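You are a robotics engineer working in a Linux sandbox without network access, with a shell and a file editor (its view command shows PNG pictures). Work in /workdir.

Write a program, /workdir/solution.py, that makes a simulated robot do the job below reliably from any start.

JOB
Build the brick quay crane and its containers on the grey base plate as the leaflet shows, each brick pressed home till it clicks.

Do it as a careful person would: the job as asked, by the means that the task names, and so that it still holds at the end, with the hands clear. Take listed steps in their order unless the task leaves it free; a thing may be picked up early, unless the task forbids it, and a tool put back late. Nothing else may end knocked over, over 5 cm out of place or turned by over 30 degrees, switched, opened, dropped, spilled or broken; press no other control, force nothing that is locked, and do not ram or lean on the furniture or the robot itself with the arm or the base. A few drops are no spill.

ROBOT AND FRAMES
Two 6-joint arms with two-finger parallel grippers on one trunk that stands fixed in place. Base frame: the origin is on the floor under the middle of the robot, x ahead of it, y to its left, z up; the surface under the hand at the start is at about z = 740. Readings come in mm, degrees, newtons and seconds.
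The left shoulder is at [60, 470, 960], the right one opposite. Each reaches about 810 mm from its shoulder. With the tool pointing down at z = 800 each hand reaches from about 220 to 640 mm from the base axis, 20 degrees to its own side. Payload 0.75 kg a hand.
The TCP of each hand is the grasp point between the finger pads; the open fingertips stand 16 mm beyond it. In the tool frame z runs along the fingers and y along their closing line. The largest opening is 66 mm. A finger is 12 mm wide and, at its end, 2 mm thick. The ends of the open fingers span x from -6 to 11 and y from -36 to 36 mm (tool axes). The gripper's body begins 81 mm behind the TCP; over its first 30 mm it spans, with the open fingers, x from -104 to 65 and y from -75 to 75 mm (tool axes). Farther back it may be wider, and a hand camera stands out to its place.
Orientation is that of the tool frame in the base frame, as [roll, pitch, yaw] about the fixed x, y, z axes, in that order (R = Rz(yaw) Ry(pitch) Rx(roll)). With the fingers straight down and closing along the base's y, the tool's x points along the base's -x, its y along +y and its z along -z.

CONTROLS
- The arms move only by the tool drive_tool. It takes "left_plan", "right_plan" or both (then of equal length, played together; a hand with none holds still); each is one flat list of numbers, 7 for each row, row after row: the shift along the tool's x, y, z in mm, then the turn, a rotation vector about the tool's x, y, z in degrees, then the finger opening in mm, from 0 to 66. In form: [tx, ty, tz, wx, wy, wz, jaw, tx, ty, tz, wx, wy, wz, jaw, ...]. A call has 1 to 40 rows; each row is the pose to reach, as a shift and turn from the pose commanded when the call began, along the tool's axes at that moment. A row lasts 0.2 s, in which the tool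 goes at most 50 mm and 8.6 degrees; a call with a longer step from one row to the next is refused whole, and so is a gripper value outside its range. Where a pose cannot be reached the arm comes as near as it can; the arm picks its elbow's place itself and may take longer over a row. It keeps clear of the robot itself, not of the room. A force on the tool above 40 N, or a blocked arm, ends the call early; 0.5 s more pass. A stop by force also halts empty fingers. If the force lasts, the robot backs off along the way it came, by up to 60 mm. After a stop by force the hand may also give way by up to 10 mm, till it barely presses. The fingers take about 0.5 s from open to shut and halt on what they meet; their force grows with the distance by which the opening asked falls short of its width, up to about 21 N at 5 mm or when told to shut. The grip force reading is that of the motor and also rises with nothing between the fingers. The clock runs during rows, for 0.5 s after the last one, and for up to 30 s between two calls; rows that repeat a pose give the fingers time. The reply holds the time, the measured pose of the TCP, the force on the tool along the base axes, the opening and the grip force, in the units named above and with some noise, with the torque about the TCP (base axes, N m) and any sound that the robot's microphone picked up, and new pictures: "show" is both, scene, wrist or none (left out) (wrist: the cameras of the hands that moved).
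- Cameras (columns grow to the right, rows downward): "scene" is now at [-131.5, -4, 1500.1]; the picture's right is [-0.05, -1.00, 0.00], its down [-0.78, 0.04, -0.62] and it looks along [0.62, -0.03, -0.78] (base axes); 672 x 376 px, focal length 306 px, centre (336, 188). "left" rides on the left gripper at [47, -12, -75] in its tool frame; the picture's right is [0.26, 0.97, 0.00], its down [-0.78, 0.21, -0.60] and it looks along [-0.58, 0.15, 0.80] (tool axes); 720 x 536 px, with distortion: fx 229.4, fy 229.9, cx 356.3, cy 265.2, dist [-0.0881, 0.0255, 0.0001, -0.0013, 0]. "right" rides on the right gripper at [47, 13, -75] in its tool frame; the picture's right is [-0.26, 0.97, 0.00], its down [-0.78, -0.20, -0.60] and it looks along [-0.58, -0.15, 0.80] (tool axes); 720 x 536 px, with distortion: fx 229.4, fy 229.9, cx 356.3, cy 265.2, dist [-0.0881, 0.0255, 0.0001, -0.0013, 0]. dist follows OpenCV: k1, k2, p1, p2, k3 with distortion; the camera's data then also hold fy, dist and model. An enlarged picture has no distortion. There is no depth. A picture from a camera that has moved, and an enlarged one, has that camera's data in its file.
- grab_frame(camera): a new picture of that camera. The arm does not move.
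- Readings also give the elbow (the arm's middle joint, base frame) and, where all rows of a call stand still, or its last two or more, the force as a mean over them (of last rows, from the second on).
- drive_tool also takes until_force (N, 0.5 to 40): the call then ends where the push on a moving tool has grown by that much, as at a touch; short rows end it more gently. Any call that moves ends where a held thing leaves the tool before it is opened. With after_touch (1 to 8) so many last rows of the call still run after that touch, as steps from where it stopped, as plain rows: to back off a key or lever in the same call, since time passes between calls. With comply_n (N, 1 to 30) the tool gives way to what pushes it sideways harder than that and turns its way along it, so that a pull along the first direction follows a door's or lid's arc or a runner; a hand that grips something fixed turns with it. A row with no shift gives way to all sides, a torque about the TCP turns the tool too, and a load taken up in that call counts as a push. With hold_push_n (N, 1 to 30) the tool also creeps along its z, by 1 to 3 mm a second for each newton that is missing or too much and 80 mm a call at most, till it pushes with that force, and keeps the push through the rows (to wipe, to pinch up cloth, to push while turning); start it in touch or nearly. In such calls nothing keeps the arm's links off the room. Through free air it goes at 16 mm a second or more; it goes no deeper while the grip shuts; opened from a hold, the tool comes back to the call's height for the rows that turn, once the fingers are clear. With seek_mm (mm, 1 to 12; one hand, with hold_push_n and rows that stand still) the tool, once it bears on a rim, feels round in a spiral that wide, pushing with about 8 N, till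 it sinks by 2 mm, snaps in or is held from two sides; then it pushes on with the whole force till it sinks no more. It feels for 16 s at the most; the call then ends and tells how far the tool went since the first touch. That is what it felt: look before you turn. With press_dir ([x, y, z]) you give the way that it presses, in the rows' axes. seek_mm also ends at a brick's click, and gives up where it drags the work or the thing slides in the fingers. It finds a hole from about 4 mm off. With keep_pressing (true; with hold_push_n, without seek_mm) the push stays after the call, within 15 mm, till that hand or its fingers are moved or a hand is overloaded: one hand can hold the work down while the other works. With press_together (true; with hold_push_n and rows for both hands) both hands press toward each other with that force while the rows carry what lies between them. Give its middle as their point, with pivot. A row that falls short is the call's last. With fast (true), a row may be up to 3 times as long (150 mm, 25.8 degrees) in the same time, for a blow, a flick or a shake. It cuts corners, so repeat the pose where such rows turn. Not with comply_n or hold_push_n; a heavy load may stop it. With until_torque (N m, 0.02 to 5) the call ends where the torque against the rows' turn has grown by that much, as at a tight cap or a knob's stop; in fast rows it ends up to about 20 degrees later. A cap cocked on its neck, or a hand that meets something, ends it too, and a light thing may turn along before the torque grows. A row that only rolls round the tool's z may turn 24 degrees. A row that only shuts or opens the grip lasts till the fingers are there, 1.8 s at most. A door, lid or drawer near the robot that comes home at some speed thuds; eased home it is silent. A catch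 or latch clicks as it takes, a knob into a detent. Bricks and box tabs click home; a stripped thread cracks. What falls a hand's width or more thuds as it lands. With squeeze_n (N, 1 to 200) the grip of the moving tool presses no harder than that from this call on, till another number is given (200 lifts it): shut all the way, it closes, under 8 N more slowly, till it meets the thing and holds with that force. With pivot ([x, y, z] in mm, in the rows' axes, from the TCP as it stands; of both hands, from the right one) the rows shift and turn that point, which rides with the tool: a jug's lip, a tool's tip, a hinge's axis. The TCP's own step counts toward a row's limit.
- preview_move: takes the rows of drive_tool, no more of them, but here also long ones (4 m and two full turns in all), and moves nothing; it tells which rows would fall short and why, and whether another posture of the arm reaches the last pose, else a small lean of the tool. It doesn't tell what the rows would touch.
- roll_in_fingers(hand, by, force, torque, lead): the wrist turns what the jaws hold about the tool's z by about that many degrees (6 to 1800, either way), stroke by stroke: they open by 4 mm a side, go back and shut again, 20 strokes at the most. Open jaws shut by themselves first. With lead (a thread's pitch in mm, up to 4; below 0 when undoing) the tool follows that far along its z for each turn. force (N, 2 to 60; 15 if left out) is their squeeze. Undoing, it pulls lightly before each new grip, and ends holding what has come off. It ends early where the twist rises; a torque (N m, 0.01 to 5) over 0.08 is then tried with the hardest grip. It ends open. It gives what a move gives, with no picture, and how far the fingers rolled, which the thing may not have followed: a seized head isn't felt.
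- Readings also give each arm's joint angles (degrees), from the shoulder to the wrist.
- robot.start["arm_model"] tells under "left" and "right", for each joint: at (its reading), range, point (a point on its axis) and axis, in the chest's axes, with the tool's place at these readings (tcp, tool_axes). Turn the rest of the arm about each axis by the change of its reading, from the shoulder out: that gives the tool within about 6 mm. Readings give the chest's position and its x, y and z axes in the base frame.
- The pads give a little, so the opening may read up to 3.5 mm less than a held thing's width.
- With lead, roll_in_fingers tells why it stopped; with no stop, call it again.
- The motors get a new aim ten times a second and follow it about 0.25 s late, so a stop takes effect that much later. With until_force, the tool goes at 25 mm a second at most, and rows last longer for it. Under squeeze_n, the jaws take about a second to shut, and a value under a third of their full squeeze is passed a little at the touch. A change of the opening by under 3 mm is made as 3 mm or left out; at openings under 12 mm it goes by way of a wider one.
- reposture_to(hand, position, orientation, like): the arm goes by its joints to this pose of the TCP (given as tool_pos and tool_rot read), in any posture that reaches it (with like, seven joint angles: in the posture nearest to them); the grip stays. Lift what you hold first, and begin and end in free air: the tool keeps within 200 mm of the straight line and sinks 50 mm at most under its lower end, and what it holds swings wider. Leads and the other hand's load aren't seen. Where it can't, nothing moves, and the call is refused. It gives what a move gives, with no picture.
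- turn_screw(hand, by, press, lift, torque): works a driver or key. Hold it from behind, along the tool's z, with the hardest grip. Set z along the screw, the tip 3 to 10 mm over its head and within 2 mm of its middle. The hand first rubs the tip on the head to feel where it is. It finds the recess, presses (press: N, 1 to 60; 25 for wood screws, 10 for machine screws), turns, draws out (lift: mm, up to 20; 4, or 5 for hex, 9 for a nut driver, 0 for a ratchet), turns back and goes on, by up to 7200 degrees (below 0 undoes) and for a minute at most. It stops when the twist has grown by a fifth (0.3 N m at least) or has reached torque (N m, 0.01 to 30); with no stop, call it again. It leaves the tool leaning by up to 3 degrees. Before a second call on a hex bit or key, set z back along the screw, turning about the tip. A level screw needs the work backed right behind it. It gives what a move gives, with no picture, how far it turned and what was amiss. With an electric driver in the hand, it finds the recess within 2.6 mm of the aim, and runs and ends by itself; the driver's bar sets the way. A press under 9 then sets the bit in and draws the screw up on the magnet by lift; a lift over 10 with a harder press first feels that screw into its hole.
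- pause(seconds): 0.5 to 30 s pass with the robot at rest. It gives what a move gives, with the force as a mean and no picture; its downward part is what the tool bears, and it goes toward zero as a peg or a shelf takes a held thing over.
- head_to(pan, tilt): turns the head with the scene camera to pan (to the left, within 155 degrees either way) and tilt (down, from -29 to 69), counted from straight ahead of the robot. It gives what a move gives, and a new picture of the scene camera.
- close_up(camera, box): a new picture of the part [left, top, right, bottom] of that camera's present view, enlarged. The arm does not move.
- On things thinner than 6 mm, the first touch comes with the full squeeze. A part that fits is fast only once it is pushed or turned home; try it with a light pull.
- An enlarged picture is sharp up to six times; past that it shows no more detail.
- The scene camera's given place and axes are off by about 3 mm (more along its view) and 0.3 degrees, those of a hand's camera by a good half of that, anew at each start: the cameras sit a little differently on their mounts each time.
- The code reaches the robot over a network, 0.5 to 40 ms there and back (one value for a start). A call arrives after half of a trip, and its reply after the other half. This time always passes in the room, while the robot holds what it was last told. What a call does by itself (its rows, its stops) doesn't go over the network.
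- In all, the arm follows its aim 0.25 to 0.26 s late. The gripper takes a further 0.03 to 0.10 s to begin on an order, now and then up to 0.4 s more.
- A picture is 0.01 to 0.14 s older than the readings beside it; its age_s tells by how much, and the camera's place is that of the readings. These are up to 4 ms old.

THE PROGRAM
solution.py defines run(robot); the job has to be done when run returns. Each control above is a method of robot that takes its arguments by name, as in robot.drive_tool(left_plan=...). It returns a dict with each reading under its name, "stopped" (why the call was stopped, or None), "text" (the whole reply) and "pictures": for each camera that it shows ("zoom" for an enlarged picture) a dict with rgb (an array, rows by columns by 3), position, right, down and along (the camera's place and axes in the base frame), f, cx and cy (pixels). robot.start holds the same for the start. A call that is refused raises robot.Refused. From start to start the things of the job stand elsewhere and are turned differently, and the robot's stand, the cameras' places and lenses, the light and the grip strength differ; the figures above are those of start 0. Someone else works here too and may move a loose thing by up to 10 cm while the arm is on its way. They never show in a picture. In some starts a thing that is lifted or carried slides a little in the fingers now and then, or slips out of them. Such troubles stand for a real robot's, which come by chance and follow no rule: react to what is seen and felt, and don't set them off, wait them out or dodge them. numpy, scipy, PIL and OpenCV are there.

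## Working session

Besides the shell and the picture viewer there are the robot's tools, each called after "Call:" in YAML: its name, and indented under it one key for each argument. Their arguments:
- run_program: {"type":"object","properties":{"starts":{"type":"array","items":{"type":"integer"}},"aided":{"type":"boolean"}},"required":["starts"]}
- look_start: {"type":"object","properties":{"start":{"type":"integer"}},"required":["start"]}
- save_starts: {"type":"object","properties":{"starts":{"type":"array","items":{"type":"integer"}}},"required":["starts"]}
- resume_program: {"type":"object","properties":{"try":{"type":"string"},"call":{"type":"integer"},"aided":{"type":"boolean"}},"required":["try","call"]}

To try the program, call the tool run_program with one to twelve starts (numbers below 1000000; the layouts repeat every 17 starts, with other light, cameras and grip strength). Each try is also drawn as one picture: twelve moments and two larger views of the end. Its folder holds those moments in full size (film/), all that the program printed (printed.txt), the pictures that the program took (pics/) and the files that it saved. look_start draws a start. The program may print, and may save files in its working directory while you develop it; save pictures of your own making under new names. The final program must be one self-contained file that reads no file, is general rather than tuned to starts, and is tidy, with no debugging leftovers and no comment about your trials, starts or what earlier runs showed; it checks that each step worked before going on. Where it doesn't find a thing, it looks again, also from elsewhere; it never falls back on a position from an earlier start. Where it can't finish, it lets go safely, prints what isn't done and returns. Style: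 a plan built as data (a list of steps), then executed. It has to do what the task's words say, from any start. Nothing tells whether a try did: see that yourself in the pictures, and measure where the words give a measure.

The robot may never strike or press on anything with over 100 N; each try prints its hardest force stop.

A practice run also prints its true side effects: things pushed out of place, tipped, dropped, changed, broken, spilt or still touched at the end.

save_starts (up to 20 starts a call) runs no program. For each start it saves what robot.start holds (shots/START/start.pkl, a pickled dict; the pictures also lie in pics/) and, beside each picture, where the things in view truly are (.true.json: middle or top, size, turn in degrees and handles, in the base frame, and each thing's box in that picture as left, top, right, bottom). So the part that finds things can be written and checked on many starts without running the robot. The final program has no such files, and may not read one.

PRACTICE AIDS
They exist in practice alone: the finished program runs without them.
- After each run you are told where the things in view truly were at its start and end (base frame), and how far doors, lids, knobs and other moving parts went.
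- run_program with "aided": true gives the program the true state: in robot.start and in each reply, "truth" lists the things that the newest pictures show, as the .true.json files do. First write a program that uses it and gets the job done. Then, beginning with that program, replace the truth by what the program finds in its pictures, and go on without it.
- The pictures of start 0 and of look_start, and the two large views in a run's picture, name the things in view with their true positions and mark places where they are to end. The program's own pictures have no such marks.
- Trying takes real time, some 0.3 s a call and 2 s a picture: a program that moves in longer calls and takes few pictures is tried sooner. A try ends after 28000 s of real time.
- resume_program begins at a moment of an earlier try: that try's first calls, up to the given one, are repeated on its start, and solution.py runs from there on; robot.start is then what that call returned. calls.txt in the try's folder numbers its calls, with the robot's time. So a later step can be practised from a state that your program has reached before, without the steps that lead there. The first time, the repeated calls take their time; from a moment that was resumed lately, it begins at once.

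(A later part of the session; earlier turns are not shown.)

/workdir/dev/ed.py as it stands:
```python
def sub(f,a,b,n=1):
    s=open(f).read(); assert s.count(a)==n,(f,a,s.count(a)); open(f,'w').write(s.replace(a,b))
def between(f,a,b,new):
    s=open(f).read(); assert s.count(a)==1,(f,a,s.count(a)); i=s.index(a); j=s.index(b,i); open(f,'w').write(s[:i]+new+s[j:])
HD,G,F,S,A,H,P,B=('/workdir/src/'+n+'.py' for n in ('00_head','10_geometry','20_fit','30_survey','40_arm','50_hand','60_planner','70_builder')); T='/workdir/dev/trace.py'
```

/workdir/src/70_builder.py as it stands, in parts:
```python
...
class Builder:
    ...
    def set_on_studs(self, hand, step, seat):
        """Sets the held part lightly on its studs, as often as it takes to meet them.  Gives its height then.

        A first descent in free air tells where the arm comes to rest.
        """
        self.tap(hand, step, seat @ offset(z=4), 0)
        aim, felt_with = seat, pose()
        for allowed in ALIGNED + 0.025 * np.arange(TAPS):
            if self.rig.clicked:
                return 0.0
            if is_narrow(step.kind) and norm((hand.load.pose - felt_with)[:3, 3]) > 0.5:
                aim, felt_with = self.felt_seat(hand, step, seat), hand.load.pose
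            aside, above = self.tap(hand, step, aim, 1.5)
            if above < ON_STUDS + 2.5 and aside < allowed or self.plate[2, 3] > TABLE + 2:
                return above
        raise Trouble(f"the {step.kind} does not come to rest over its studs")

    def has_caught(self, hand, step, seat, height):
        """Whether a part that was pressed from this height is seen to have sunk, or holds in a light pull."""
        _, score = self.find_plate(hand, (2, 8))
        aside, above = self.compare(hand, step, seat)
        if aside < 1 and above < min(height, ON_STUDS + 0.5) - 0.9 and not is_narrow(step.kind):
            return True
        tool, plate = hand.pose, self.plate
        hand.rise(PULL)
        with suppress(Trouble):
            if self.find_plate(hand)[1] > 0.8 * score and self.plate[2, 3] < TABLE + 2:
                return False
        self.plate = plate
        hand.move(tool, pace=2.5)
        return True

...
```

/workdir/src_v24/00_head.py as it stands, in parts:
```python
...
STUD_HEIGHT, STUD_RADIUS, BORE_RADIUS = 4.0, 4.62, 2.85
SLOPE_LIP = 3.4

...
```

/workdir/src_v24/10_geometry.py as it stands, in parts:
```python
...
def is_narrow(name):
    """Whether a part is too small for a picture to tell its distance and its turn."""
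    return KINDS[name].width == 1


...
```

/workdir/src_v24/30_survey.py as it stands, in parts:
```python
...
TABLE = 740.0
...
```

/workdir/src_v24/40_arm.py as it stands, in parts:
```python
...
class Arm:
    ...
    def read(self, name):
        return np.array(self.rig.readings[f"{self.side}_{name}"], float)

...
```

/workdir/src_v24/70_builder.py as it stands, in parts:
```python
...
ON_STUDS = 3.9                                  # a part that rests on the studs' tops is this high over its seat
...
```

```bash
cd /workdir && cat src/60_planner.py dev/trace.py dev/mk.sh dev/t25.py dev/rp.py
```

```text
# -------------------------------------------------------------------------------- choosing grasps and ways

HOVER = 55.0
CLEARANCE = 22.0
RELAY_COST = 2.5

# A hand takes the part that stands at `source` by a grasp (the tool's pose in the part's frame) and with this opening.
# It fits it at a seat in the base plate's frame or, with no seat, puts it down at the best of the places.
Carry = namedtuple("Carry", "cost hand source grasp opening seat places", defaults=[None] * 6)
Places = namedtuple("Places", "poses costs")


def opening_for(name):
    return KINDS[name].width * PITCH + 16


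def span_of(name, twist):
    """How wide a part is between fingers that are turned against it by this much."""
    length, width = 2 * half_size(name)
    across, along = np.cos(np.radians(twist)), abs(np.sin(np.radians(twist)))
    return min((width + 20 * along) / across, width * across + length * along)


@lru_cache(maxsize=None)
def grasps_of(name, along, most_lean, most_roll):
    """Grasps across the part's width, with their leans and rolls.  A flat part is taken right down at the table."""
    tip = 0.0 if is_flat(name) else 6.0
    half = (KINDS[name].height - tip) / 2
    along = 5.0 if KINDS[name].form == "slope" else along
    options = np.array(list(product((0, 180), either_way(most_lean, 6), either_way(most_roll * (tip > 0), 7))))
    grasps = []
    for flip, lean, roll in options:
        height = tip + half * np.cos(np.radians(lean)) + 5.1 * np.sin(np.radians(abs(lean))) + 0.3 * abs(roll)
        attitude = offset(along, 0, height, rz=flip) @ offset(rx=roll) @ offset(ry=lean) @ DOWN
        grasps.append(attitude @ offset(-PAD_X, 0, half - TIP_Z))
    return np.array(grasps), np.abs(options[:, 1]), np.abs(options[:, 2])


def turned(name, matrix, span=360):
    """The poses in which the part stands just as it does in this one."""
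    return matrix @ np.array([offset(rz=yaw) for yaw in range(0, span, symmetry(name))])


def carried(points, tools):
    return points @ tools[:, :3, :3].transpose(0, 2, 1) + tools[:, None, :3, 3]


def tool_costs(hand, tools, gap, ground, least_spare=0.8):
    """What speaks against working at each of these poses: joints near their limits, and things in the way."""
    spare = np.minimum(hand.spare(tools), hand.spare(raised(tools, 30)) + 3)
    usable = spare > least_spare
    costs = np.where(usable, 0.04 * np.maximum(least_spare + 8 - spare, 0) ** 2, np.inf)
    for margin, weight, most in ((2, 0.35, 200), (8, 0.05, 20)):
        costs[usable] += weight * np.minimum(ground.depth(carried(hand_points(gap, margin), tools[usable])), most)
    x, _, z = carried(BODY_POINTS, tools[usable]).T
    costs[usable] += np.maximum(np.where(x < TRUNK_FRONT, TRUNK_TOP, TABLE + 6) - z, 0).max(0, initial=0)
    for shunned in hand.shunned:
        costs += 2 * ((norm((tools - shunned)[..., :2, 3]) < 25) & (norm((tools - shunned)[..., :3, 0]) < 0.4))
    return costs


def best_picks(hand, name, places, grasps, gap, ground):
    """For each place and grasp: the least cost of taking the part, and the part's pose that goes with it."""
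    sources = turned(name, places[:, None])
    costs = tool_costs(hand, sources[:, :, None] @ grasps, gap, ground)
    return costs.min(1), np.take_along_axis(sources, costs.argmin(1)[..., None, None], 1)


def loose_picks(hand, part, ground):
    """The best ways to take a part that is only to be moved.  If need be it is taken aslant or off its middle."""
    name, kind = part.name, KINDS[part.name]
    twists = () if kind.form == "round" else (22, -22) if kind.form == "slope" else (22, -22, 42, -42)
    alongs = either_way(half_size(name)[0] - PITCH, 32 if kind.length > 4 else 16) if kind.length > 3 else [0.0]
    options = [(along, 0, 16) for along in alongs] + [(0.0, twist, 10) for twist in (0, *twists)]
    picks = []
    for along, twist, room in options:
        grasps, leans, rolls = grasps_of(name, along, 54, 14)
        grasps, opening = offset(rz=twist) @ grasps, min(round(span_of(name, twist)) + room, 66)
        (costs,), (sources,) = best_picks(hand, name, part.pose[None], grasps, opening, ground)
        costs += (leans / 30) ** 2 + (rolls / 8) ** 2 + abs(twist) / 12 + (along / 70) ** 2 + (16 - room) / 8
        picks += [Carry(costs[k], hand, sources[k], grasps[k], opening) for k in np.argsort(costs)[:6]]
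    return sorted(picks, key=lambda pick: pick.cost)[:16]


def free_places(name, ground, hands, plate):
    """Poses with room for the part and the fingers on the bare table, close to the hands and the base plate."""
    spots = np.mgrid[220:700:20, -600:500:20].reshape(2, -1).T
    spine = np.linspace(-1, 1, 9)[:, None] * np.r_[np.ptp(half_size(name)), 0, 0]
    distances = [norm(spots - point[:2]) for point in (plate[:3, 3], *(hand.shoulder for hand in hands))]
    distances[0] = distances[0] + 250
    places = set()
    for yaw in range(0, symmetry(name), 15):
        room = ground.room[ground.cells(spots[:, None] + (spine @ turn(z=yaw).T)[:, :2])].min(1) - half_size(name)[1]
        for pair, wanted in product(combinations(distances, 2), (25, 70)):
            order = np.argsort(np.max(pair, axis=0) + 4 * np.maximum(wanted - room, 0))
            places.update((*spots[k], yaw) for k in order[room[order] > 14][:6])
    return np.array([offset(x, y, TABLE, rz=yaw) for x, y, yaw in sorted(places)]).reshape(-1, 4, 4)


def outlook_costs(tools, plate):
    """A hand's camera sees more of the studs from over the plate's middle."""
    costs = norm((tools @ (47, 0, 0, 1) - plate[:, 3])[..., :2]) / 150
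    return costs - costs.min()


def fitting_costs(hand, step, plate, ground):
    """The seats and the grasps for a step, and what speaks against each pair of them."""
    grasps, leans, _ = grasps_of(step.kind, studs_under(step).mean(0)[0], 30, 0)
    seats = turned(step.kind, pose(seat_of(step)), 180)
    tools = plate @ seats[:, None] @ grasps
    costs = tool_costs(hand, tools, opening_for(step.kind) - 4, ground, 4)
    return seats, grasps, costs + outlook_costs(tools, plate) + (leans / 13) ** 2


def last_carries(hands, step, places, plate, ground):
    """The best carry from each of the places to the step's seat."""
    best, opening = [Carry(np.inf)] * len(places), opening_for(step.kind)
    for hand in hands:
        seats, grasps, fitting = fitting_costs(hand, step, plate, ground)
        good = np.argsort(fitting.min(0))[:len(grasps) if len(places) == 1 else 8]
        costs, sources = best_picks(hand, step.kind, places, grasps[good], opening, ground)
        costs += fitting.min(0)[good]
        for i, k in enumerate(costs.argmin(1)):
            if costs[i, k] < best[i].cost:
                seat = seats[fitting[:, good[k]].argmin()]
                best[i] = Carry(costs[i, k], hand, sources[i, k], grasps[good[k]], opening, seat)
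    return best


def best_place(hand, name, grasp, opening, places, ground):
    """The least cost of putting a part down by this grasp, and the part's pose that goes with it."""
    poses = turned(name, places.poses[:, None])
    costs = tool_costs(hand, poses @ grasp, opening, ground, 3) + places.costs[:, None]
    return costs.min(), poses.reshape(-1, 4, 4)[costs.argmin()]


def best_relay(hands, step, part, plate, ground, later_ground):
    """The best carry to a free place, counting what it will cost to go on from there when the step is due."""
    poses, best = free_places(part.name, later_ground, hands, plate), Carry(np.inf)
    onward = [carry.cost for carry in last_carries(hands, step, poses, plate, later_ground)]
    places = Places(poses, np.minimum(onward, 10 + norm((poses - plate)[:, :2, 3]) / 100))
    picks = [pick for hand in hands for pick in loose_picks(hand, part, ground)]
    for pick in sorted(picks, key=lambda pick: pick.cost):
        if RELAY_COST + pick.cost + places.costs.min(initial=np.inf) < best.cost:
            cost, _ = best_place(pick.hand, part.name, pick.grasp, pick.opening, places, ground)
            relay = pick._replace(cost=RELAY_COST + pick.cost + cost, places=places)
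            best = min(best, relay, key=lambda carry: carry.cost)
    return best


def next_carry(hands, step, part, plate, ground):
    """The first carry on the cheapest way of a loose part to its seat."""
    direct, = last_carries(hands, step, part.pose[None], plate, ground)
    if direct.cost < RELAY_COST:
        return direct
    return min(direct, best_relay(hands, step, part, plate, ground, ground), key=lambda carry: carry.cost)


def best_poke(hands, plate, spot, ground, shift):
    """The hand and the pose in which shut fingers best stand on a spot of the plate, also once that is shifted."""
    options = np.array(list(product(range(0, 360, 90), either_way(30, 6), either_way(14, 7))))
    tools = plate @ np.array([offset(*spot, rz=yaw) @ offset(rx=roll) @ offset(ry=lean) @ DOWN @ pose(-TIP)
                              for yaw, lean, roll in options])
    costs = np.array([tool_costs(hand, raised(tools, STUD_HEIGHT + 3), 0, ground, 3)
                      + 100 * (hand.spare(pose(shift) @ tools) < 3)
                      + norm(hand.joints_for(tools) - hand.joints) / 200 for hand in hands])
    costs += 3 * outlook_costs(tools, plate) + (options[:, 1] / 13) ** 2 + (options[:, 2] / 6) ** 2
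    which, best = np.unravel_index(costs.argmin(), costs.shape)
    return hands[which], tools[best]


def plate_shift(hands, steps, plate, ground, loose):
    """How the base plate is best shifted for these steps; not at all while the first one's seat is within reach."""
    def reach_cost(step, shift):
        return min(20, *(fitting_costs(hand, step, pose(shift) @ plate, ground)[2].min() for hand in hands))

    def cost(shift):
        covered = foot + shift
        return (sum(reach_cost(step, shift) for step in steps) + norm(shift) / 15 + crowd.depth(covered) / 20
                + 100 * np.mean(~crowd.table[crowd.cells(covered)]))

    if reach_cost(steps[0], np.zeros(3)) < 6:
        return np.zeros(3)
    foot, crowd = apply(plate, shape_of("base plate").edges[::7, :3] * (1.1, 1.2, 0)), ground.with_parts(loose)
    return min([np.zeros(3)] + [length * way for length in (25, 45, 70, 100) for way in ring(12)], key=cost)


def plan_way(hand, goal, ground):
    """Poses that lead the tool to the goal: up, across and down, no higher and no farther round than need be."""
    points = hand_points(round(max(hand.gap, hand.jaw)), 0)
    if hand.load:
        points = np.vstack([points, apply(hand.load.pose, shape_of(hand.load.name).edges[::5, :3])])
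    start, ground, ways = hand.pose, ground.grown(CLEARANCE), []
    for level, pull in product(TABLE + np.array([75, 100, 125, 150, 180, 220, 280, 350]), (0, 50, 120)):
        first, last = (hand.drawn_in(pose([-pull * (end[0, 3] > 450), 0, max(level - end[2, 3], 0)]) @ end)
                       for end in (start, goal))
        way, cost = [], 2.0 * pull
        for here, there in ((start, first), (first, last), (last, goal)):
            length = norm((there - here)[:3, 3]) + np.abs(hand.joints_for(there) - hand.joints_for(here)).max()
            leg = np.array(hand.line(here, there, int(length / 35) + 1))
            cost += length * (1 + ground.depth(carried(points, leg)).mean() + 1000 * (hand.spare(leg).min() < 0))
            way += list(leg) if length > 1 or there is goal else []
        ways.append((cost, way))
    return min(ways, key=lambda way: way[0])[1]




# ---- dev tracing
import pickle as _pk, time as _time, traceback as _tb
np.set_printoptions(precision=1,suppress=True,linewidth=220)
_LOG=[]; _TR=[]; _ST=dict(taps=0,pics=0,surveys=0,pushes=0,picks=0); _B=[]
def _t(*a): _TR.append('%4d '%len(_LOG)+' '.join(('%.2f'%x if isinstance(x,(float,np.floating)) else str(x)) for x in a))
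def note(**k): _LOG[-1]['notes'].update(k)
_call0=Rig.call
def _call(self,control,**a):
    r=_call0(self,control,**a)
    e={k:v for k,v in r.items() if k not in('pictures','text')}
    e['extra']=[l for l in r['text'].split('\n') if not l.startswith(('left_','right_','chest','head pan','t:','left joints','right joints','truth','stops so far')) and 'times;' not in l]
    e['pictures']={c:{k:v for k,v in p.items() if k!='rgb'} for c,p in r.get('pictures',{}).items()}
    e['control']=control; e['args']=a; e['notes']={}; _ST['pics']+=len(e['pictures'])
    _LOG.append(e)
    if e['extra']: _t('      >>',e['extra'])
    return r
Rig.call=_call
def _wrap(cls,name,before=None,after=None):
    f=getattr(cls,name)
    def g(self,*a,**k):
        c=before(self,*a,**k) if before else None
        try: r=f(self,*a,**k)
        except Trouble as e:
            if not hasattr(e,'told'): e.told=1; _t('!!!!',name,e)
            raise
        if after: after(self,r,c,*a,**k)
        return r
    setattr(cls,name,g)
_FITS=[]; _fs=fit_shape
def fit_shape(*a,**k): f=_fs(*a,**k); _FITS.append(f); del _FITS[:-6]; return f
def _fitof(h):
    f=[f for f in _FITS if np.allclose(h.mount@f.pose,h.load.pose)]; return (f[0].score,f[0].count) if f else (0.0,0)
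def _count(k): _ST[k]+=1
def _xy(T): return np.r_[T[:2,3],yaw_of(T)]
def _hs(h): return dict(side=h.side,errors=h.errors.copy(),doubt=h.doubt.copy(),mount=h.mount,gap=h.gap,load=tuple(h.load) if h.load else None,trail=h.trail.copy(),given=(h.given_mount,h.shoulder,h.lengths))
_wrap(Builder,'__init__',after=lambda s,r,c,*a:_B.append(s))
_wrap(Builder,'build',lambda s,step:(_t('== STEP',PLAN.index(step),step.kind,'t=%.0f'%s.rig.readings['t']),note(state=dict(built=len(s.built),plate=s.plate,loose=[(p.name,p.pose.copy()) for p in s.loose],hands=[_hs(h) for h in s.hands]))))
_wrap(Builder,'survey',lambda s,*a:_count('surveys'),lambda s,r,c,*a:(_t('survey plate',_xy(s.plate),'loose',len(s.loose),'built',len(s.built)),note(survey=dict(plate=s.plate,loose=[(p.name,p.pose.copy()) for p in s.loose],built=len(s.built)))))
_wrap(Hand,'calibrate',lambda h,*a:_t(' calibrate',h.side),lambda h,r,c,*a:_t(' calibrated',h.errors,'mount',(h.mount-h.given_mount)[:3,3]))
def _desc(k):
    g=k.grasp; return 'lean %.0f roll %.0f twist %.0f open %d cost %.1f'%(np.degrees(np.arctan2(g[2,0],-g[2,2])),np.degrees(np.arcsin(g[2,1])),np.degrees(np.arctan(-g[0,1]/g[1,1])),k.opening,k.cost)
_wrap(Builder,'pick',lambda s,p,k:(_count('picks'),_t(' pick',k.hand.side,p.name,_xy(k.source),_desc(k))),lambda s,r,c,*a:r or _t(' replan'))
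_wrap(Builder,'put_down',lambda s,h,*a:_t(' put_down',h.side),lambda s,r,c,*a:_t(' put',_xy(s.loose[-1].pose)))
_wrap(Builder,'fit_on',lambda s,h,*a:_t(' fit_on',h.side),lambda s,r,c,*a:_t(' fitted',s.rig.clicked))
_wrap(Builder,'push_home',lambda s,*a:(_count('pushes'),_t(' push_home')),lambda s,r,c,*a:_t(' pushed',r))
_wrap(Builder,'off_seat',after=lambda s,r,c,*a:_t('   off_seat',r))
_wrap(Builder,'has_caught',after=lambda s,r,c,*a:_t('   caught',r))
_wrap(Builder,'search',lambda s,n:_t(' search',n))
_wrap(Arm,'drag',lambda h,sh:_t(' drag',h.side,sh))
_wrap(Hand,'locate',lambda h,pic,sh,ex,reach:note(locate=dict(_hs(h),expected=ex,reach=reach,shape=sh.key)),lambda h,f,c,pic,sh,ex,reach:(note(found=f.pose,after=h.errors.copy()),_t('   locate',f.score,f.count,offset_of(inverse(ex)@f.pose))))
_wrap(Hand,'measure_load',lambda h,*a:_hs(h),lambda h,f,c,*a:(note(load=c,found=h.load.pose),_t('   load',*_fitof(h),offset_of(inverse(c['load'][1])@h.load.pose),'gap',h.gap,'over %.1f'%h.overhang)))
_wrap(Hand,'grip',after=lambda h,r,c,p:_t('   grip',h.gap))
_wrap(Arm,'descend',after=lambda h,r,c,goal,*a,**k:(_count('taps'),_t('  descend miss',apply(h.pose,TIP)-apply(goal,TIP),'Fz',h.read('wrist_force')[2]),note(descend=dict(goal=h.joints_for(goal),got=h.joints,cmd=h.solve(h.aim),trail=h.trail.copy(),side=h.side))))
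_wrap(Arm,'press',lambda h,f,p:h.pose,lambda h,r,c,f,p:_t('  press',f,'moved',apply(h.pose,p)-apply(c,p),'F',h.read('wrist_force')))
_so=shape_of
def shape_of(*a): s=_so(*a); s.key=(a[0],tuple(tuple(x) for x in a[1]) if a[1:] else ()); return s
_wrap(Builder,'compare',after=lambda s,r,c,h,step,seat:_t('   rel %s miss %.2f'%(offset_of(inverse(s.plate@seat)@h.pose@h.load.pose),r[0])))
_wrap(Builder,'felt_seat',after=lambda s,r,c,h,st,seat:_t('   lower',(r-seat)[:3,3]))
_run=run
def run(robot):
    t0=_time.time()
    try: _run(robot)
    except Exception: _t(_tb.format_exc()); print(_tb.format_exc())
    finally:
        _pk.dump(_LOG,open('log.pkl','wb')); open('trace.txt','w').write('\n'.join(_TR)+'\n')
        print('built',len(_B[0].built),'heard',{k:sum(str(e.get('heard')).count(k) for e in _LOG) for k in ('click','pop','thud')},'calls',len(_LOG),_ST,'real %.0f'%(_time.time()-t0))
#!/bin/bash
# dev/mk.sh extra files... -> solution.py
cd /workdir; cat src/*.py "$@" > solution.py; python3 -m py_compile solution.py && echo ok
import os; os.environ['OMP_NUM_THREADS']=os.environ['OPENBLAS_NUM_THREADS']='1'
exec(open('/workdir/dev/rp.py').read())
def slope(lip,ridge):
    s=Shape(); x=y=16-PLAY
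    s.add_block([(a,c,u) for a,u in [(-x,0),(x,0),(x,BRICK),(ridge,BRICK),(-x,lip)] for c in (-y,y)])
    for r in (-8,8): s.add_stud(np.array([8,r,BRICK]))
    return s
data=[]
for d in sorted(glob.glob('/workdir/runs/02[34]*'))[::2]:
    d=d.split('/')[-1]; L=loadrun(d); n=0
    for e in L:
        N=e['notes']
        if 'locate' in N and N['locate']['shape'][0]=='blue slope' and N['locate']['reach']==3:
            h=hand_at(d,e,N['locate']); p=picof(e); data.append((p,inverse(h.camera(p,N['after']))@N['found'],h.screens(),0))
        if 'load' in N and N['load']['load'][0]=='blue slope' and n<1:
            n+=1; h=hand_at(d,e,N['load']); data.append((picof(e),inverse(h.mount)@N['load']['load'][1],[h.fingers()],1))
print(len(data))
for lip in (1.6,2.4,3.4,4.2,5.0,5.8,6.4):
    print(lip,end=': ')
    for ridge in (-.6,-.25,0,.25,.6):
        s=slope(lip,ridge); r=np.array([(fit_shape(p,s,g,sc,(6,4,2.5,1.5) if k else (4,2.5,1.5,1),(3,3,.5,.3,.3,2)).score,k) for p,g,sc,k in data])
        print('%.3f/%.3f'%tuple(r[r[:,1]==k,0].mean() for k in (0,1)),end='  ')
    print()
ims=[draw(p,[(slope(3.4,0),fit_shape(p,slope(3.4,0),g,sc,(6,4,2.5,1.5),(3,3,.5,.3,.3,2)).pose,sc)],1,gain=1.6,dot=1) for p,g,sc,k in data if k][:8]
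mont(ims,4,size=(480,400))
exec(open('/workdir/dev/load.py').read())
class FakeRobot:
    def __init__(s,n):
        s.start=pickle.load(open('/workdir/shots/%d/start.pkl'%(n if os.path.exists('/workdir/shots/%d'%n) else n%17),'rb'))
def startof(d): return int(d.split('start')[1])
def hand_at(d,e,st):
    """a Hand in the state that a note recorded"""
    rig=Rig(FakeRobot(startof(d))); h=Hand(rig,st['side']); rig.readings={**rig.readings,**e,st['side']+'_finger_gap':st['gap']}
    h.errors,h.doubt,h.mount,h.trail=st['errors'].copy(),st['doubt'].copy(),st['mount'],st['trail']; h.load=Part(*st['load']) if st['load'] else None
    if 'given' in st: h.given_mount,h.shoulder,h.lengths=st['given']
    h.given_mount,h.mount=(offset(*offset_of(m)) for m in (h.given_mount,h.mount))
    return h
def survey_pic(L,i):
    """the stitched picture of the last head_to at or before call i"""
    k=max(j for j in range(i) if L[j]['control']=='head_to'); return stitch(picof(L[k]),[picof(e) for e in L[k+1:k+7]])
def heads(L): return [e['i'] for e in L if e['control']=='head_to']
def crop_at(p,xyz,w=500):
    c=p.project(apply(inverse(p.pose),xyz)); return cv2.getRectSubPix(p.rgb,(w,w*3//4),tuple(map(float,c.round())))
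```

```bash
cd /workdir && sed -i 's/for lip in (1.6,2.4,3.4,4.2,5.0,5.8,6.4):/for lip in (5.8,6.1,6.4,6.7,7.0,7.5,8.0):/; s/for ridge in (-.6,-.25,0,.25,.6):/for ridge in (-.4,0,.4):/; s/slope(3.4,0)/slope(6.4,0)/g' dev/t25.py && time python3 dev/t25.py
```

```text
27
5.8: 0.657/0.592  0.685/0.657  0.681/0.596  
6.1: 0.679/0.602  0.706/0.663  0.699/0.611  
6.4: 0.705/0.614  0.727/0.677  0.723/0.650  
6.7: 0.718/0.654  0.732/0.704  0.731/0.678  
7.0: 0.717/0.663  0.728/0.718  0.724/0.679  
7.5: 0.708/0.642  0.710/0.674  0.706/0.623  
8.0: 0.661/0.588  0.657/0.624  0.657/0.577  
real	0m10.735s
user	0m10.216s
sys	0m0.586s
```

```bash
cd /workdir && sed -i 's/for lip in (5.8,6.1,6.4,6.7,7.0,7.5,8.0):/for lip in (6.6,6.7,6.8,6.9,7.0,7.1,7.2):/; s/for ridge in (-.4,0,.4):/for ridge in (-.2,0,.2):/; s/slope(6.4,0)/slope(6.9,0)/g' dev/t25.py && time python3 dev/t25.py
```

```text
27
6.6: 0.738/0.666  0.732/0.699  0.730/0.698  
6.7: 0.738/0.679  0.732/0.704  0.731/0.708  
6.8: 0.739/0.701  0.732/0.708  0.731/0.715  
6.9: 0.737/0.706  0.731/0.721  0.731/0.722  
7.0: 0.735/0.710  0.728/0.718  0.726/0.720  
7.1: 0.738/0.709  0.728/0.718  0.726/0.716  
7.2: 0.737/0.707  0.727/0.708  0.724/0.709  
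real	0m11.109s
user	0m10.671s
sys	0m0.507s
```

View /tmp/a.png

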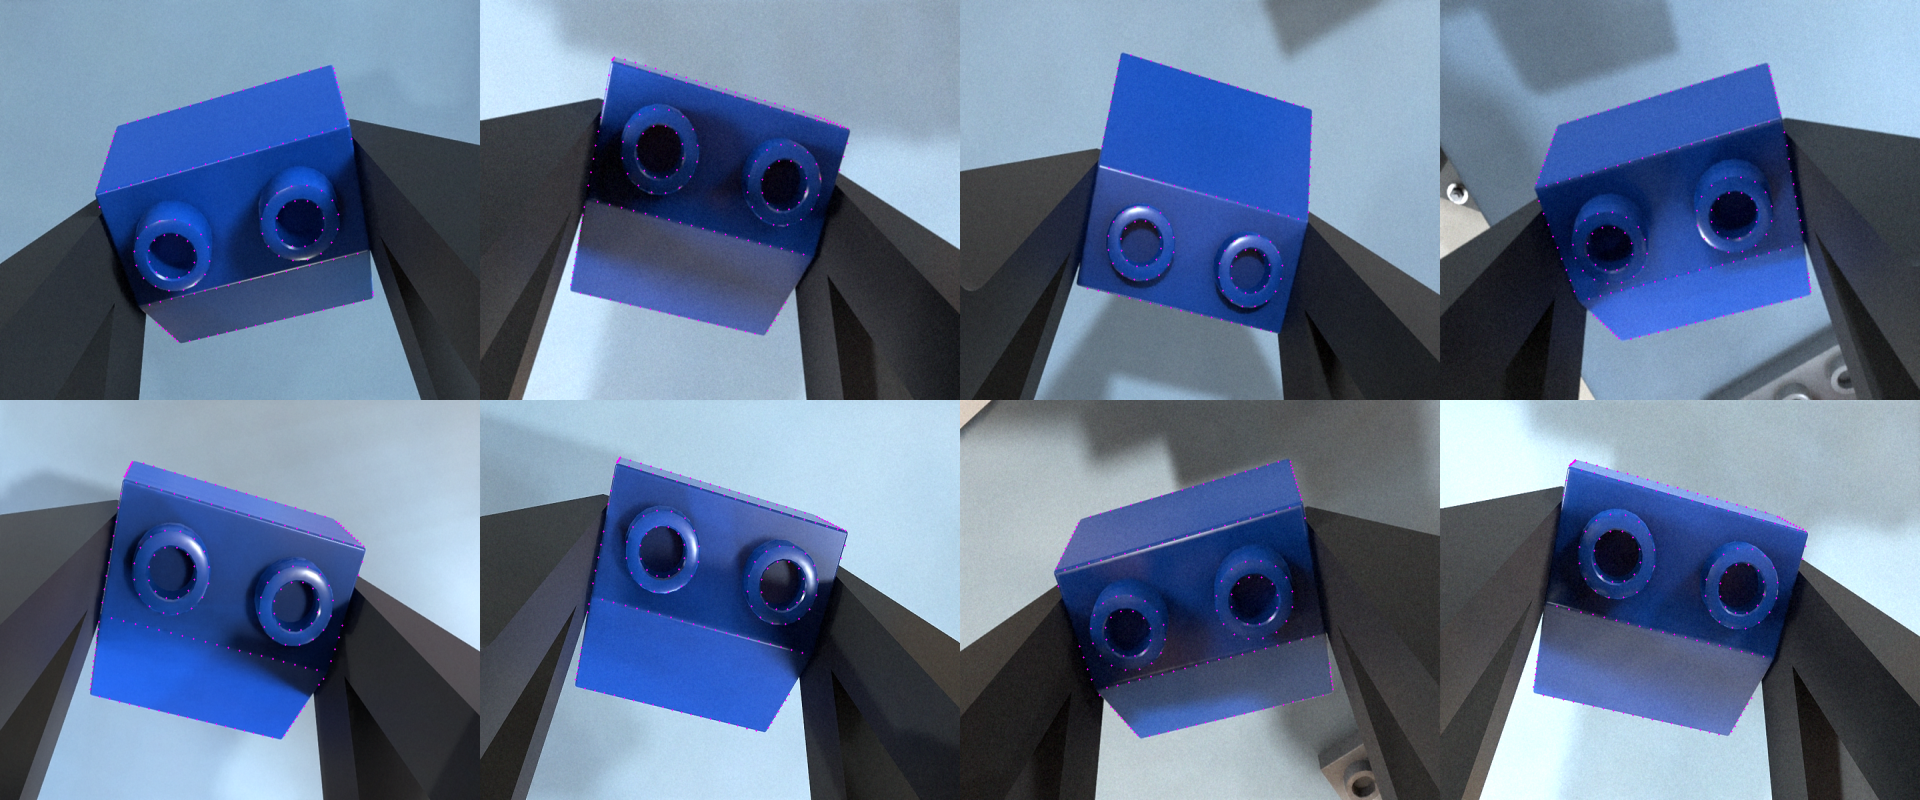

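```bash
cd /workdir && cat > /tmp/e.py <<'EOF'
exec(open('/workdir/dev/ed.py').read())
sub(HD,'SLOPE_LIP = 3.4','SLOPE_LIP = 6.9')
sub(B,'''        if aside < 1 and above < min(height, ON_STUDS + 0.5) - 0.9 and not is_narrow(step.kind):''',
'''        if aside < 1 and above < ON_STUDS - 0.55 and not is_narrow(step.kind):''')
sub(B,''' and aside < allowed or self.plate[2, 3] > TABLE + 2:''',''' and aside < allowed:''')
EOF
python3 /tmp/e.py; cat dev/t23.py; grep -h -B12 -A3 "fitted False" runs/02[34]*/trace.txt | grep -E "rel|press|fitted" | head -150
```

```text
# presses without a click: heights before/after and what came of it; off_seat on the pictures of push_home
exec(open('/workdir/dev/rp.py').read()); import re
for d in sorted(glob.glob('/workdir/runs/02[234]*')):
    d=d.split('/')[-1]; L=None; T=open('/workdir/runs/'+d+'/trace.txt').read().split('\n'); rel=None; pushing=False
    for i,l in enumerate(T):
        w=l.split()
        if len(w)<2: continue
        if 'STEP' in l: k=int(w[3]); pushing=False
        if w[1]=='rel':
            v=np.array(re.search(r'\[(.*)\]',l)[1].split(),float)
            if any('press 0' in x for x in T[i-4:i]) and not any('descend' in x for x in T[i-3:i]): print(d[-8:],PLAN[k].kind,'%.1f->%.1f'%(rel[2],v[2]),'aside',w[-1],'released' if 'fitted' in T[i+1] else 'AGAIN',end='\n' if 'fitted' not in T[i+1] else ' ')
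            rel=v
        if w[1]=='push_home': pushing=True; n=0
        if w[1]=='pushed': pushing=False; print(w[2])
        if pushing and w[1]=='locate' and n<3:
            n+=1; L=L or loadrun(d); e=L[int(w[0])-1]; N=e['notes']; h=hand_at(d,e,N['locate']); h.errors=N['after']; p=picof(e); step=PLAN[k]
            plate=inverse(h.camera(p))@N['found']; seat=plate@pose(seat_of(step)); sc=h.screens()+[(shape_of('base plate',tuple(PLAN[:k])),plate)]
            f=max([fit_shape(p,shape_of(step.kind),seat@offset(z=z),sc,slack=(3,3,.05,.1,.1,1)) for z in (0,2.9)],key=lambda f:f.score)
            print('[%s %.2f %d off %.1f]'%(step.kind[-4:],f.score,f.count,norm((f.pose-seat)[:3,3])),end=' ')
 376    rel [-0.3 -0.2  3.7 -0.1  0.1  0.1] miss 0.46
 379    rel [-0.1  0.1  3.7  0.2  0.   0. ] miss 0.16
 380   press 12 moved [ 0.1 -0.  -0.2] F [ 3.8  2.9 16.7]
 381   press 20 moved [ 0.1  0.  -0.5] F [-1.4  0.5 23.4]
 382   press 0 moved [-0.9 -0.2 -0. ] F [-7.3 -4.7  0. ]
 384    rel [-0.1  0.1  2.9 -0.  -0.  -0. ] miss 0.15
 386  fitted False
 356    rel [ 0.5 -0.3  3.3 -0.1  0.2  0.1] miss 0.69
 359    rel [-0.1 -0.3  4.  -0.   0.2 -0. ] miss 0.36
 360   press 12 moved [ 0.1 -0.  -1.4] F [ 7.3  8.8 15.5]
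 361   press 20 moved [-0.   0.1 -2.4] F [11.5 12.1 23. ]
 362   press 0 moved [-0.1 -0.1  0.2] F [7.  6.2 4.5]
 364    rel [-0.  -0.3  1.6  0.3 -0.9  0.1] miss 0.42
 366  fitted False
 364    rel [ 2.   0.3  4.6 -0.3 -0.2 -0.1] miss 2.07
 367    rel [-0.1 -0.1  3.4 -0.   0.   0.1] miss 0.27
 368   press 12 moved [ 0.1 -0.1 -0.3] F [ 3.7  5.1 18.4]
 369   press 20 moved [ 0.2 -0.1 -2.4] F [ 9.6 10.2 22.3]
 370   press 0 moved [-0.1  0.2 -0.1] F [2.3 3.2 3.4]
 372    rel [-0.1 -0.1  1.   0.3 -0.6  0.1] miss 0.29
 374  fitted False
 354    rel [ 0.3 -0.5  3.8 -0.2  0.  -0.1] miss 0.60
 357    rel [-0.3 -0.1  3.7 -0.1  0.1  0. ] miss 0.28
 358   press 12 moved [ 0.3  0.  -0.7] F [-0.2 -1.  16. ]
 359   press 20 moved [ 0.  -0.  -0.1] F [-4.1 -3.6 21.5]
 360   press 0 moved [-0.6 -0.5  0.2] F [-8.3 -7.5  0.2]
 362    rel [-0.2 -0.1  3.  -0.3 -0.  -0. ] miss 0.22
 364  fitted False
 429    rel [-0.3  0.9  7.   0.6  0.1  0.1] miss 1.05
 432    rel [ 0.1  0.   3.4  0.1  0.2 -0.1] miss 0.23
 433   press 12 moved [ 0.1 -0.3 -0.5] F [ 9.3  7.5 16.4]
 434   press 20 moved [ 0.  -0.2 -1. ] F [ 7.5  6.9 23.9]
 435   press 0 moved [-0.1  0.2 -0.2] F [5.3 4.2 2.9]
 437    rel [ 0.1  0.   2.8 -0.2  0.2 -0.1] miss 0.23
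 439  fitted False
 342    rel [-0.9 -0.6  2.2 -0.2  0.3 -0.3] miss 1.20
 345    rel [-0.3 -0.2  3.8  0.2 -0.  -0. ] miss 0.31
 346   press 12 moved [ 0.2 -0.1 -1. ] F [-8.6  9.5 14.9]
 347   press 20 moved [ 0.   0.1 -2. ] F [ 12.  -15.8  23.3]
 348   press 0 moved [-0.2 -0.3  0.2] F [ 14.5 -16.    4.3]
 350    rel [-0.2 -0.2  1.5 -0.1 -1.1 -0.1] miss 0.32
 352  fitted False
 359    rel [ 1.  -0.6  4.5 -0.2  0.   0.1] miss 1.26
 362    rel [ 0.1 -0.3  3.7 -0.1  0.1 -0.1] miss 0.40
 363   press 12 moved [ 0.2 -0.3 -0.9] F [-2.7 -3.8 15.8]
 364   press 20 moved [ 0.1  0.  -0.2] F [ 0.  -1.2 23.1]
 365   press 0 moved [-0.2  0.1  0.1] F [-5.  -5.4  2. ]
 367    rel [ 0.  -0.4  2.9 -0.2 -0.  -0. ] miss 0.39
 369  fitted False
 423    rel [-1.3  0.3  4.2 -0.1 -0.1  0.1] miss 1.40
 426    rel [-0.2 -0.3  4.2 -0.  -0.4 -0.2] miss 0.53
 427   press 12 moved [ 0.9  0.1 -0.8] F [ 7.6  5.8 16. ]
 428   press 20 moved [-0.2 -0.2 -0.8] F [ 3.2  3.  22. ]
 429   press 0 moved [-0.1  0.2  0. ] F [0.3 0.5 3.2]
 431    rel [-0.2 -0.   2.9 -0.2 -0.1  0.1] miss 0.23
 433  fitted False
 370    rel [ 1.  -0.3  4.4  0.2 -0.  -0.2] miss 1.13
 373    rel [ 0.3  0.3  4.2 -0.  -0.1 -0. ] miss 0.47
 374   press 12 moved [ 0.3 -0.1 -0.7] F [ 8.3 -7.2 16.1]
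 375   press 20 moved [ 0.1 -0.  -0.4] F [-12.3  11.4  21. ]
 376   press 0 moved [-0.1 -0.1 -0.1] F [-3.8  4.1  1.6]
 378    rel [-0.2 -0.2  2.8 -0.1 -0.   0.1] miss 0.36
 380  fitted False
 373    rel [ 1.  -0.5  4.4  0.1 -0.   0.3] miss 1.35
 376    rel [ 0.2 -0.1  3.7  0.2  0.   0.1] miss 0.32
 377   press 12 moved [-0.1 -0.5 -0.6] F [ 10.  -12.5  16. ]
 378   press 20 moved [-0.  -0.2 -0.4] F [-0.7 -0.7 23.4]
 379   press 0 moved [0.2 0.4 0.1] F [ 13.3 -16.8   5.6]
 381    rel [-0.2 -0.3  3.1  0.  -0.1  0.1] miss 0.44
 383  fitted False
 408    rel [ 0.7 -1.3  4.4 -0.  -0.1 -0. ] miss 1.49
 411    rel [-0.1 -0.1  3.6  0.  -0.1  0.2] miss 0.36
 412   press 12 moved [ 0.1 -0.1 -0.1] F [-4.1 -5.1 18.6]
 413   press 20 moved [ 0.1 -0.2 -1.6] F [ 7.   6.8 23.1]
 414   press 0 moved [-0.1 -0.1  0. ] F [-4.5 -6.   1.5]
 416    rel [-0.  -0.1  2.9 -0.  -0.2  0.1] miss 0.23
 418  fitted False
 356    rel [ 0.3 -0.4  5.7  0.2  0.1  0.2] miss 0.72
 359    rel [-0.2 -0.3  3.9 -0.1  0.1  0. ] miss 0.42
 360   press 12 moved [ 1.2  0.4 -0.7] F [ 8.2  9.1 15.2]
 361   press 20 moved [ 0.   0.1 -1.3] F [ 6.1  6.1 22. ]
 362   press 0 moved [-0.3 -0.4 -0. ] F [2.3 1.2 3.2]
 364    rel [-0.3 -0.2  2.5  0.4 -1.1  0. ] miss 0.39
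 366  fitted False
 339    rel [-0.8 -0.4  3.9 -0.3  0.2  0.1] miss 0.99
 342    rel [-0.  -0.2  4.  -0.1  0.4 -0.2] miss 0.28
 343   press 12 moved [ 0.4 -0.3 -0.8] F [-3.5 -3.5 16.2]
 344   press 20 moved [ 0.1 -0.1 -0.4] F [-3.1 -3.5 23.2]
 345   press 0 moved [-0.1  0.3 -0.1] F [-3.6 -3.3  4.7]
 347    rel [-0.  -0.2  3.  -0.1 -0.  -0.1] miss 0.23
 349  fitted False
 525    rel [-0.5  0.7  4.2  0.2  0.7 -0.2] miss 1.03
 528    rel [0.  0.3 3.7 0.1 0.  0.1] miss 0.35
 529   press 12 moved [-0.5 -0.1 -0.4] F [ 7.8 -1.7 14.5]
 530   press 20 moved [ 0.   0.2 -0.2] F [ 0.4  0.3 19.6]
 531   press 0 moved [-0.2  0.2  0.2] F [-4.3  0.7  2. ]
 533    rel [ 0.3 -0.1  3.2  0.3  0.1 -0. ] miss 0.35
 535  fitted False
 657    rel [-0.2  1.6  4.3  0.1 -0.4  0.2] miss 1.66
 660    rel [-0.2  0.1  3.4 -0.4 -0.1 -0.1] miss 0.29
 661   press 12 moved [-0.1 -0.3 -1.4] F [ 0.8 -0.5 10.3]
 662   press 20 moved [-0.8  0.1 -1.9] F [ 2.1 -1.2 15.3]
 663   press 0 moved [-0.2  0.2  0.1] F [-3.   0.  -0.7]
 665    rel [-0.2 -0.   0.3 -1.  -0.2 -0.1] miss 0.18
 667  fitted False
 123    rel [ 0.8 -0.1  2.  -0.1 -0.1 -0.1] miss 0.78
 126    rel [-0.3  0.4  2.7 -0.1  0.1  0.3] miss 0.51
 127   press 10 moved [-0.1 -0.3 -0.4] F [-0.6 -0.4 13.9]
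 128   press 15 moved [ 0.1  0.1 -0.2] F [-3.7 -3.3 18.5]
 129   press 0 moved [-0.6 -0.4  0.1] F [-3.5 -3.6  1.3]
 131    rel [-0.1  0.1  2.6 -0.2 -0.2  0.3] miss 0.15
 133  fitted False
 357    rel [ 0.7  0.1  4.5 -0.2 -0.2 -0. ] miss 0.70
 360    rel [-0.2 -0.   3.5 -0.1  0.1 -0. ] miss 0.24
 361   press 12 moved [-0.   0.5 -0.9] F [-4.6 -4.3 15.6]
 362   press 20 moved [ 0.  -0.  -0.2] F [ 0.8 -0.4 23.3]
 363   press 0 moved [-0.2 -0.2 -0. ] F [4.  4.2 2.8]
 365    rel [-0.2 -0.1  2.7 -0.2 -0.1 -0.1] miss 0.23
 367  fitted False
 386    rel [ 0.6  0.4  4.3  0.2 -0.1  0. ] miss 0.77
 389    rel [-0.2 -0.2  3.7 -0.1 -0.  -0. ] miss 0.30
 390   press 12 moved [ 0.3 -0.1 -0.5] F [-8.9 -5.5 15.5]
 391   press 20 moved [-0.1 -0.2 -0.5] F [16.2  9.8 24.7]
 392   press 0 moved [-0.6  0.2  0.2] F [-21.5 -13.6  -1. ]
 394    rel [-0.1 -0.2  2.5 -0.   0.  -0. ] miss 0.27
 396  fitted False
 658    rel [0.7 0.6 3.1 0.2 0.1 0.2] miss 0.97
 661    rel [0.  0.2 3.  0.  0.3 0.3] miss 0.17
 662   press 10 moved [-0.1 -0.5 -0.3] F [10.7  8.6 17.7]
 663   press 15 moved [-0.1  0.  -0.1] F [12.2  9.7 21.5]
 664   press 0 moved [-0.1  0.3 -0. ] F [17.  13.3  6.3]
 666    rel [ 0.1  0.4  2.9 -0.  -0.3  0.6] miss 0.39
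 668  fitted False
 356    rel [-0.9 -0.7  1.6 -0.   0.4 -0.1] miss 1.20
 359    rel [-0.2 -0.2  3.7  0.2  0.1  0.1] miss 0.38
 360   press 12 moved [ 0.5 -0.  -0.9] F [ 2.8 -3.8 15.4]
 361   press 20 moved [ 0.2  0.  -0.5] F [ 12.9 -14.   24.5]
 362   press 0 moved [-0.4 -0.   0.2] F [ 4.  -4.7  4.1]
 364    rel [-0.1 -0.2  2.8  0.5 -0.1  0.1] miss 0.35
 366  fitted False
 400    rel [ 0.7  1.5  4.2  0.2  0.1 -0.3] miss 2.04
 403    rel [-0.1 -0.2  3.4  0.1 -0.1  0. ] miss 0.28
 404   press 12 moved [ 0.2 -0.1 -0.4] F [ 4.8  5.3 14.7]
 405   press 20 moved [ 0.  -0.2 -0.3] F [ 3.1  3.1 20.9]
 406   press 0 moved [-0.3 -0.1  0. ] F [4.1 4.5 0.2]
 408    rel [-0.  -0.2  2.7  0.2 -0.1  0.1] miss 0.32
 410  fitted False
 421    rel [-0.7 -0.8  4.1 -0.  -0.1 -0.2] miss 1.21
 424    rel [-0.  -0.   3.6 -0.1  0.   0.1] miss 0.20
 425   press 12 moved [ 0.1 -0.1 -0.4] F [-4.  -3.7 14.2]
```

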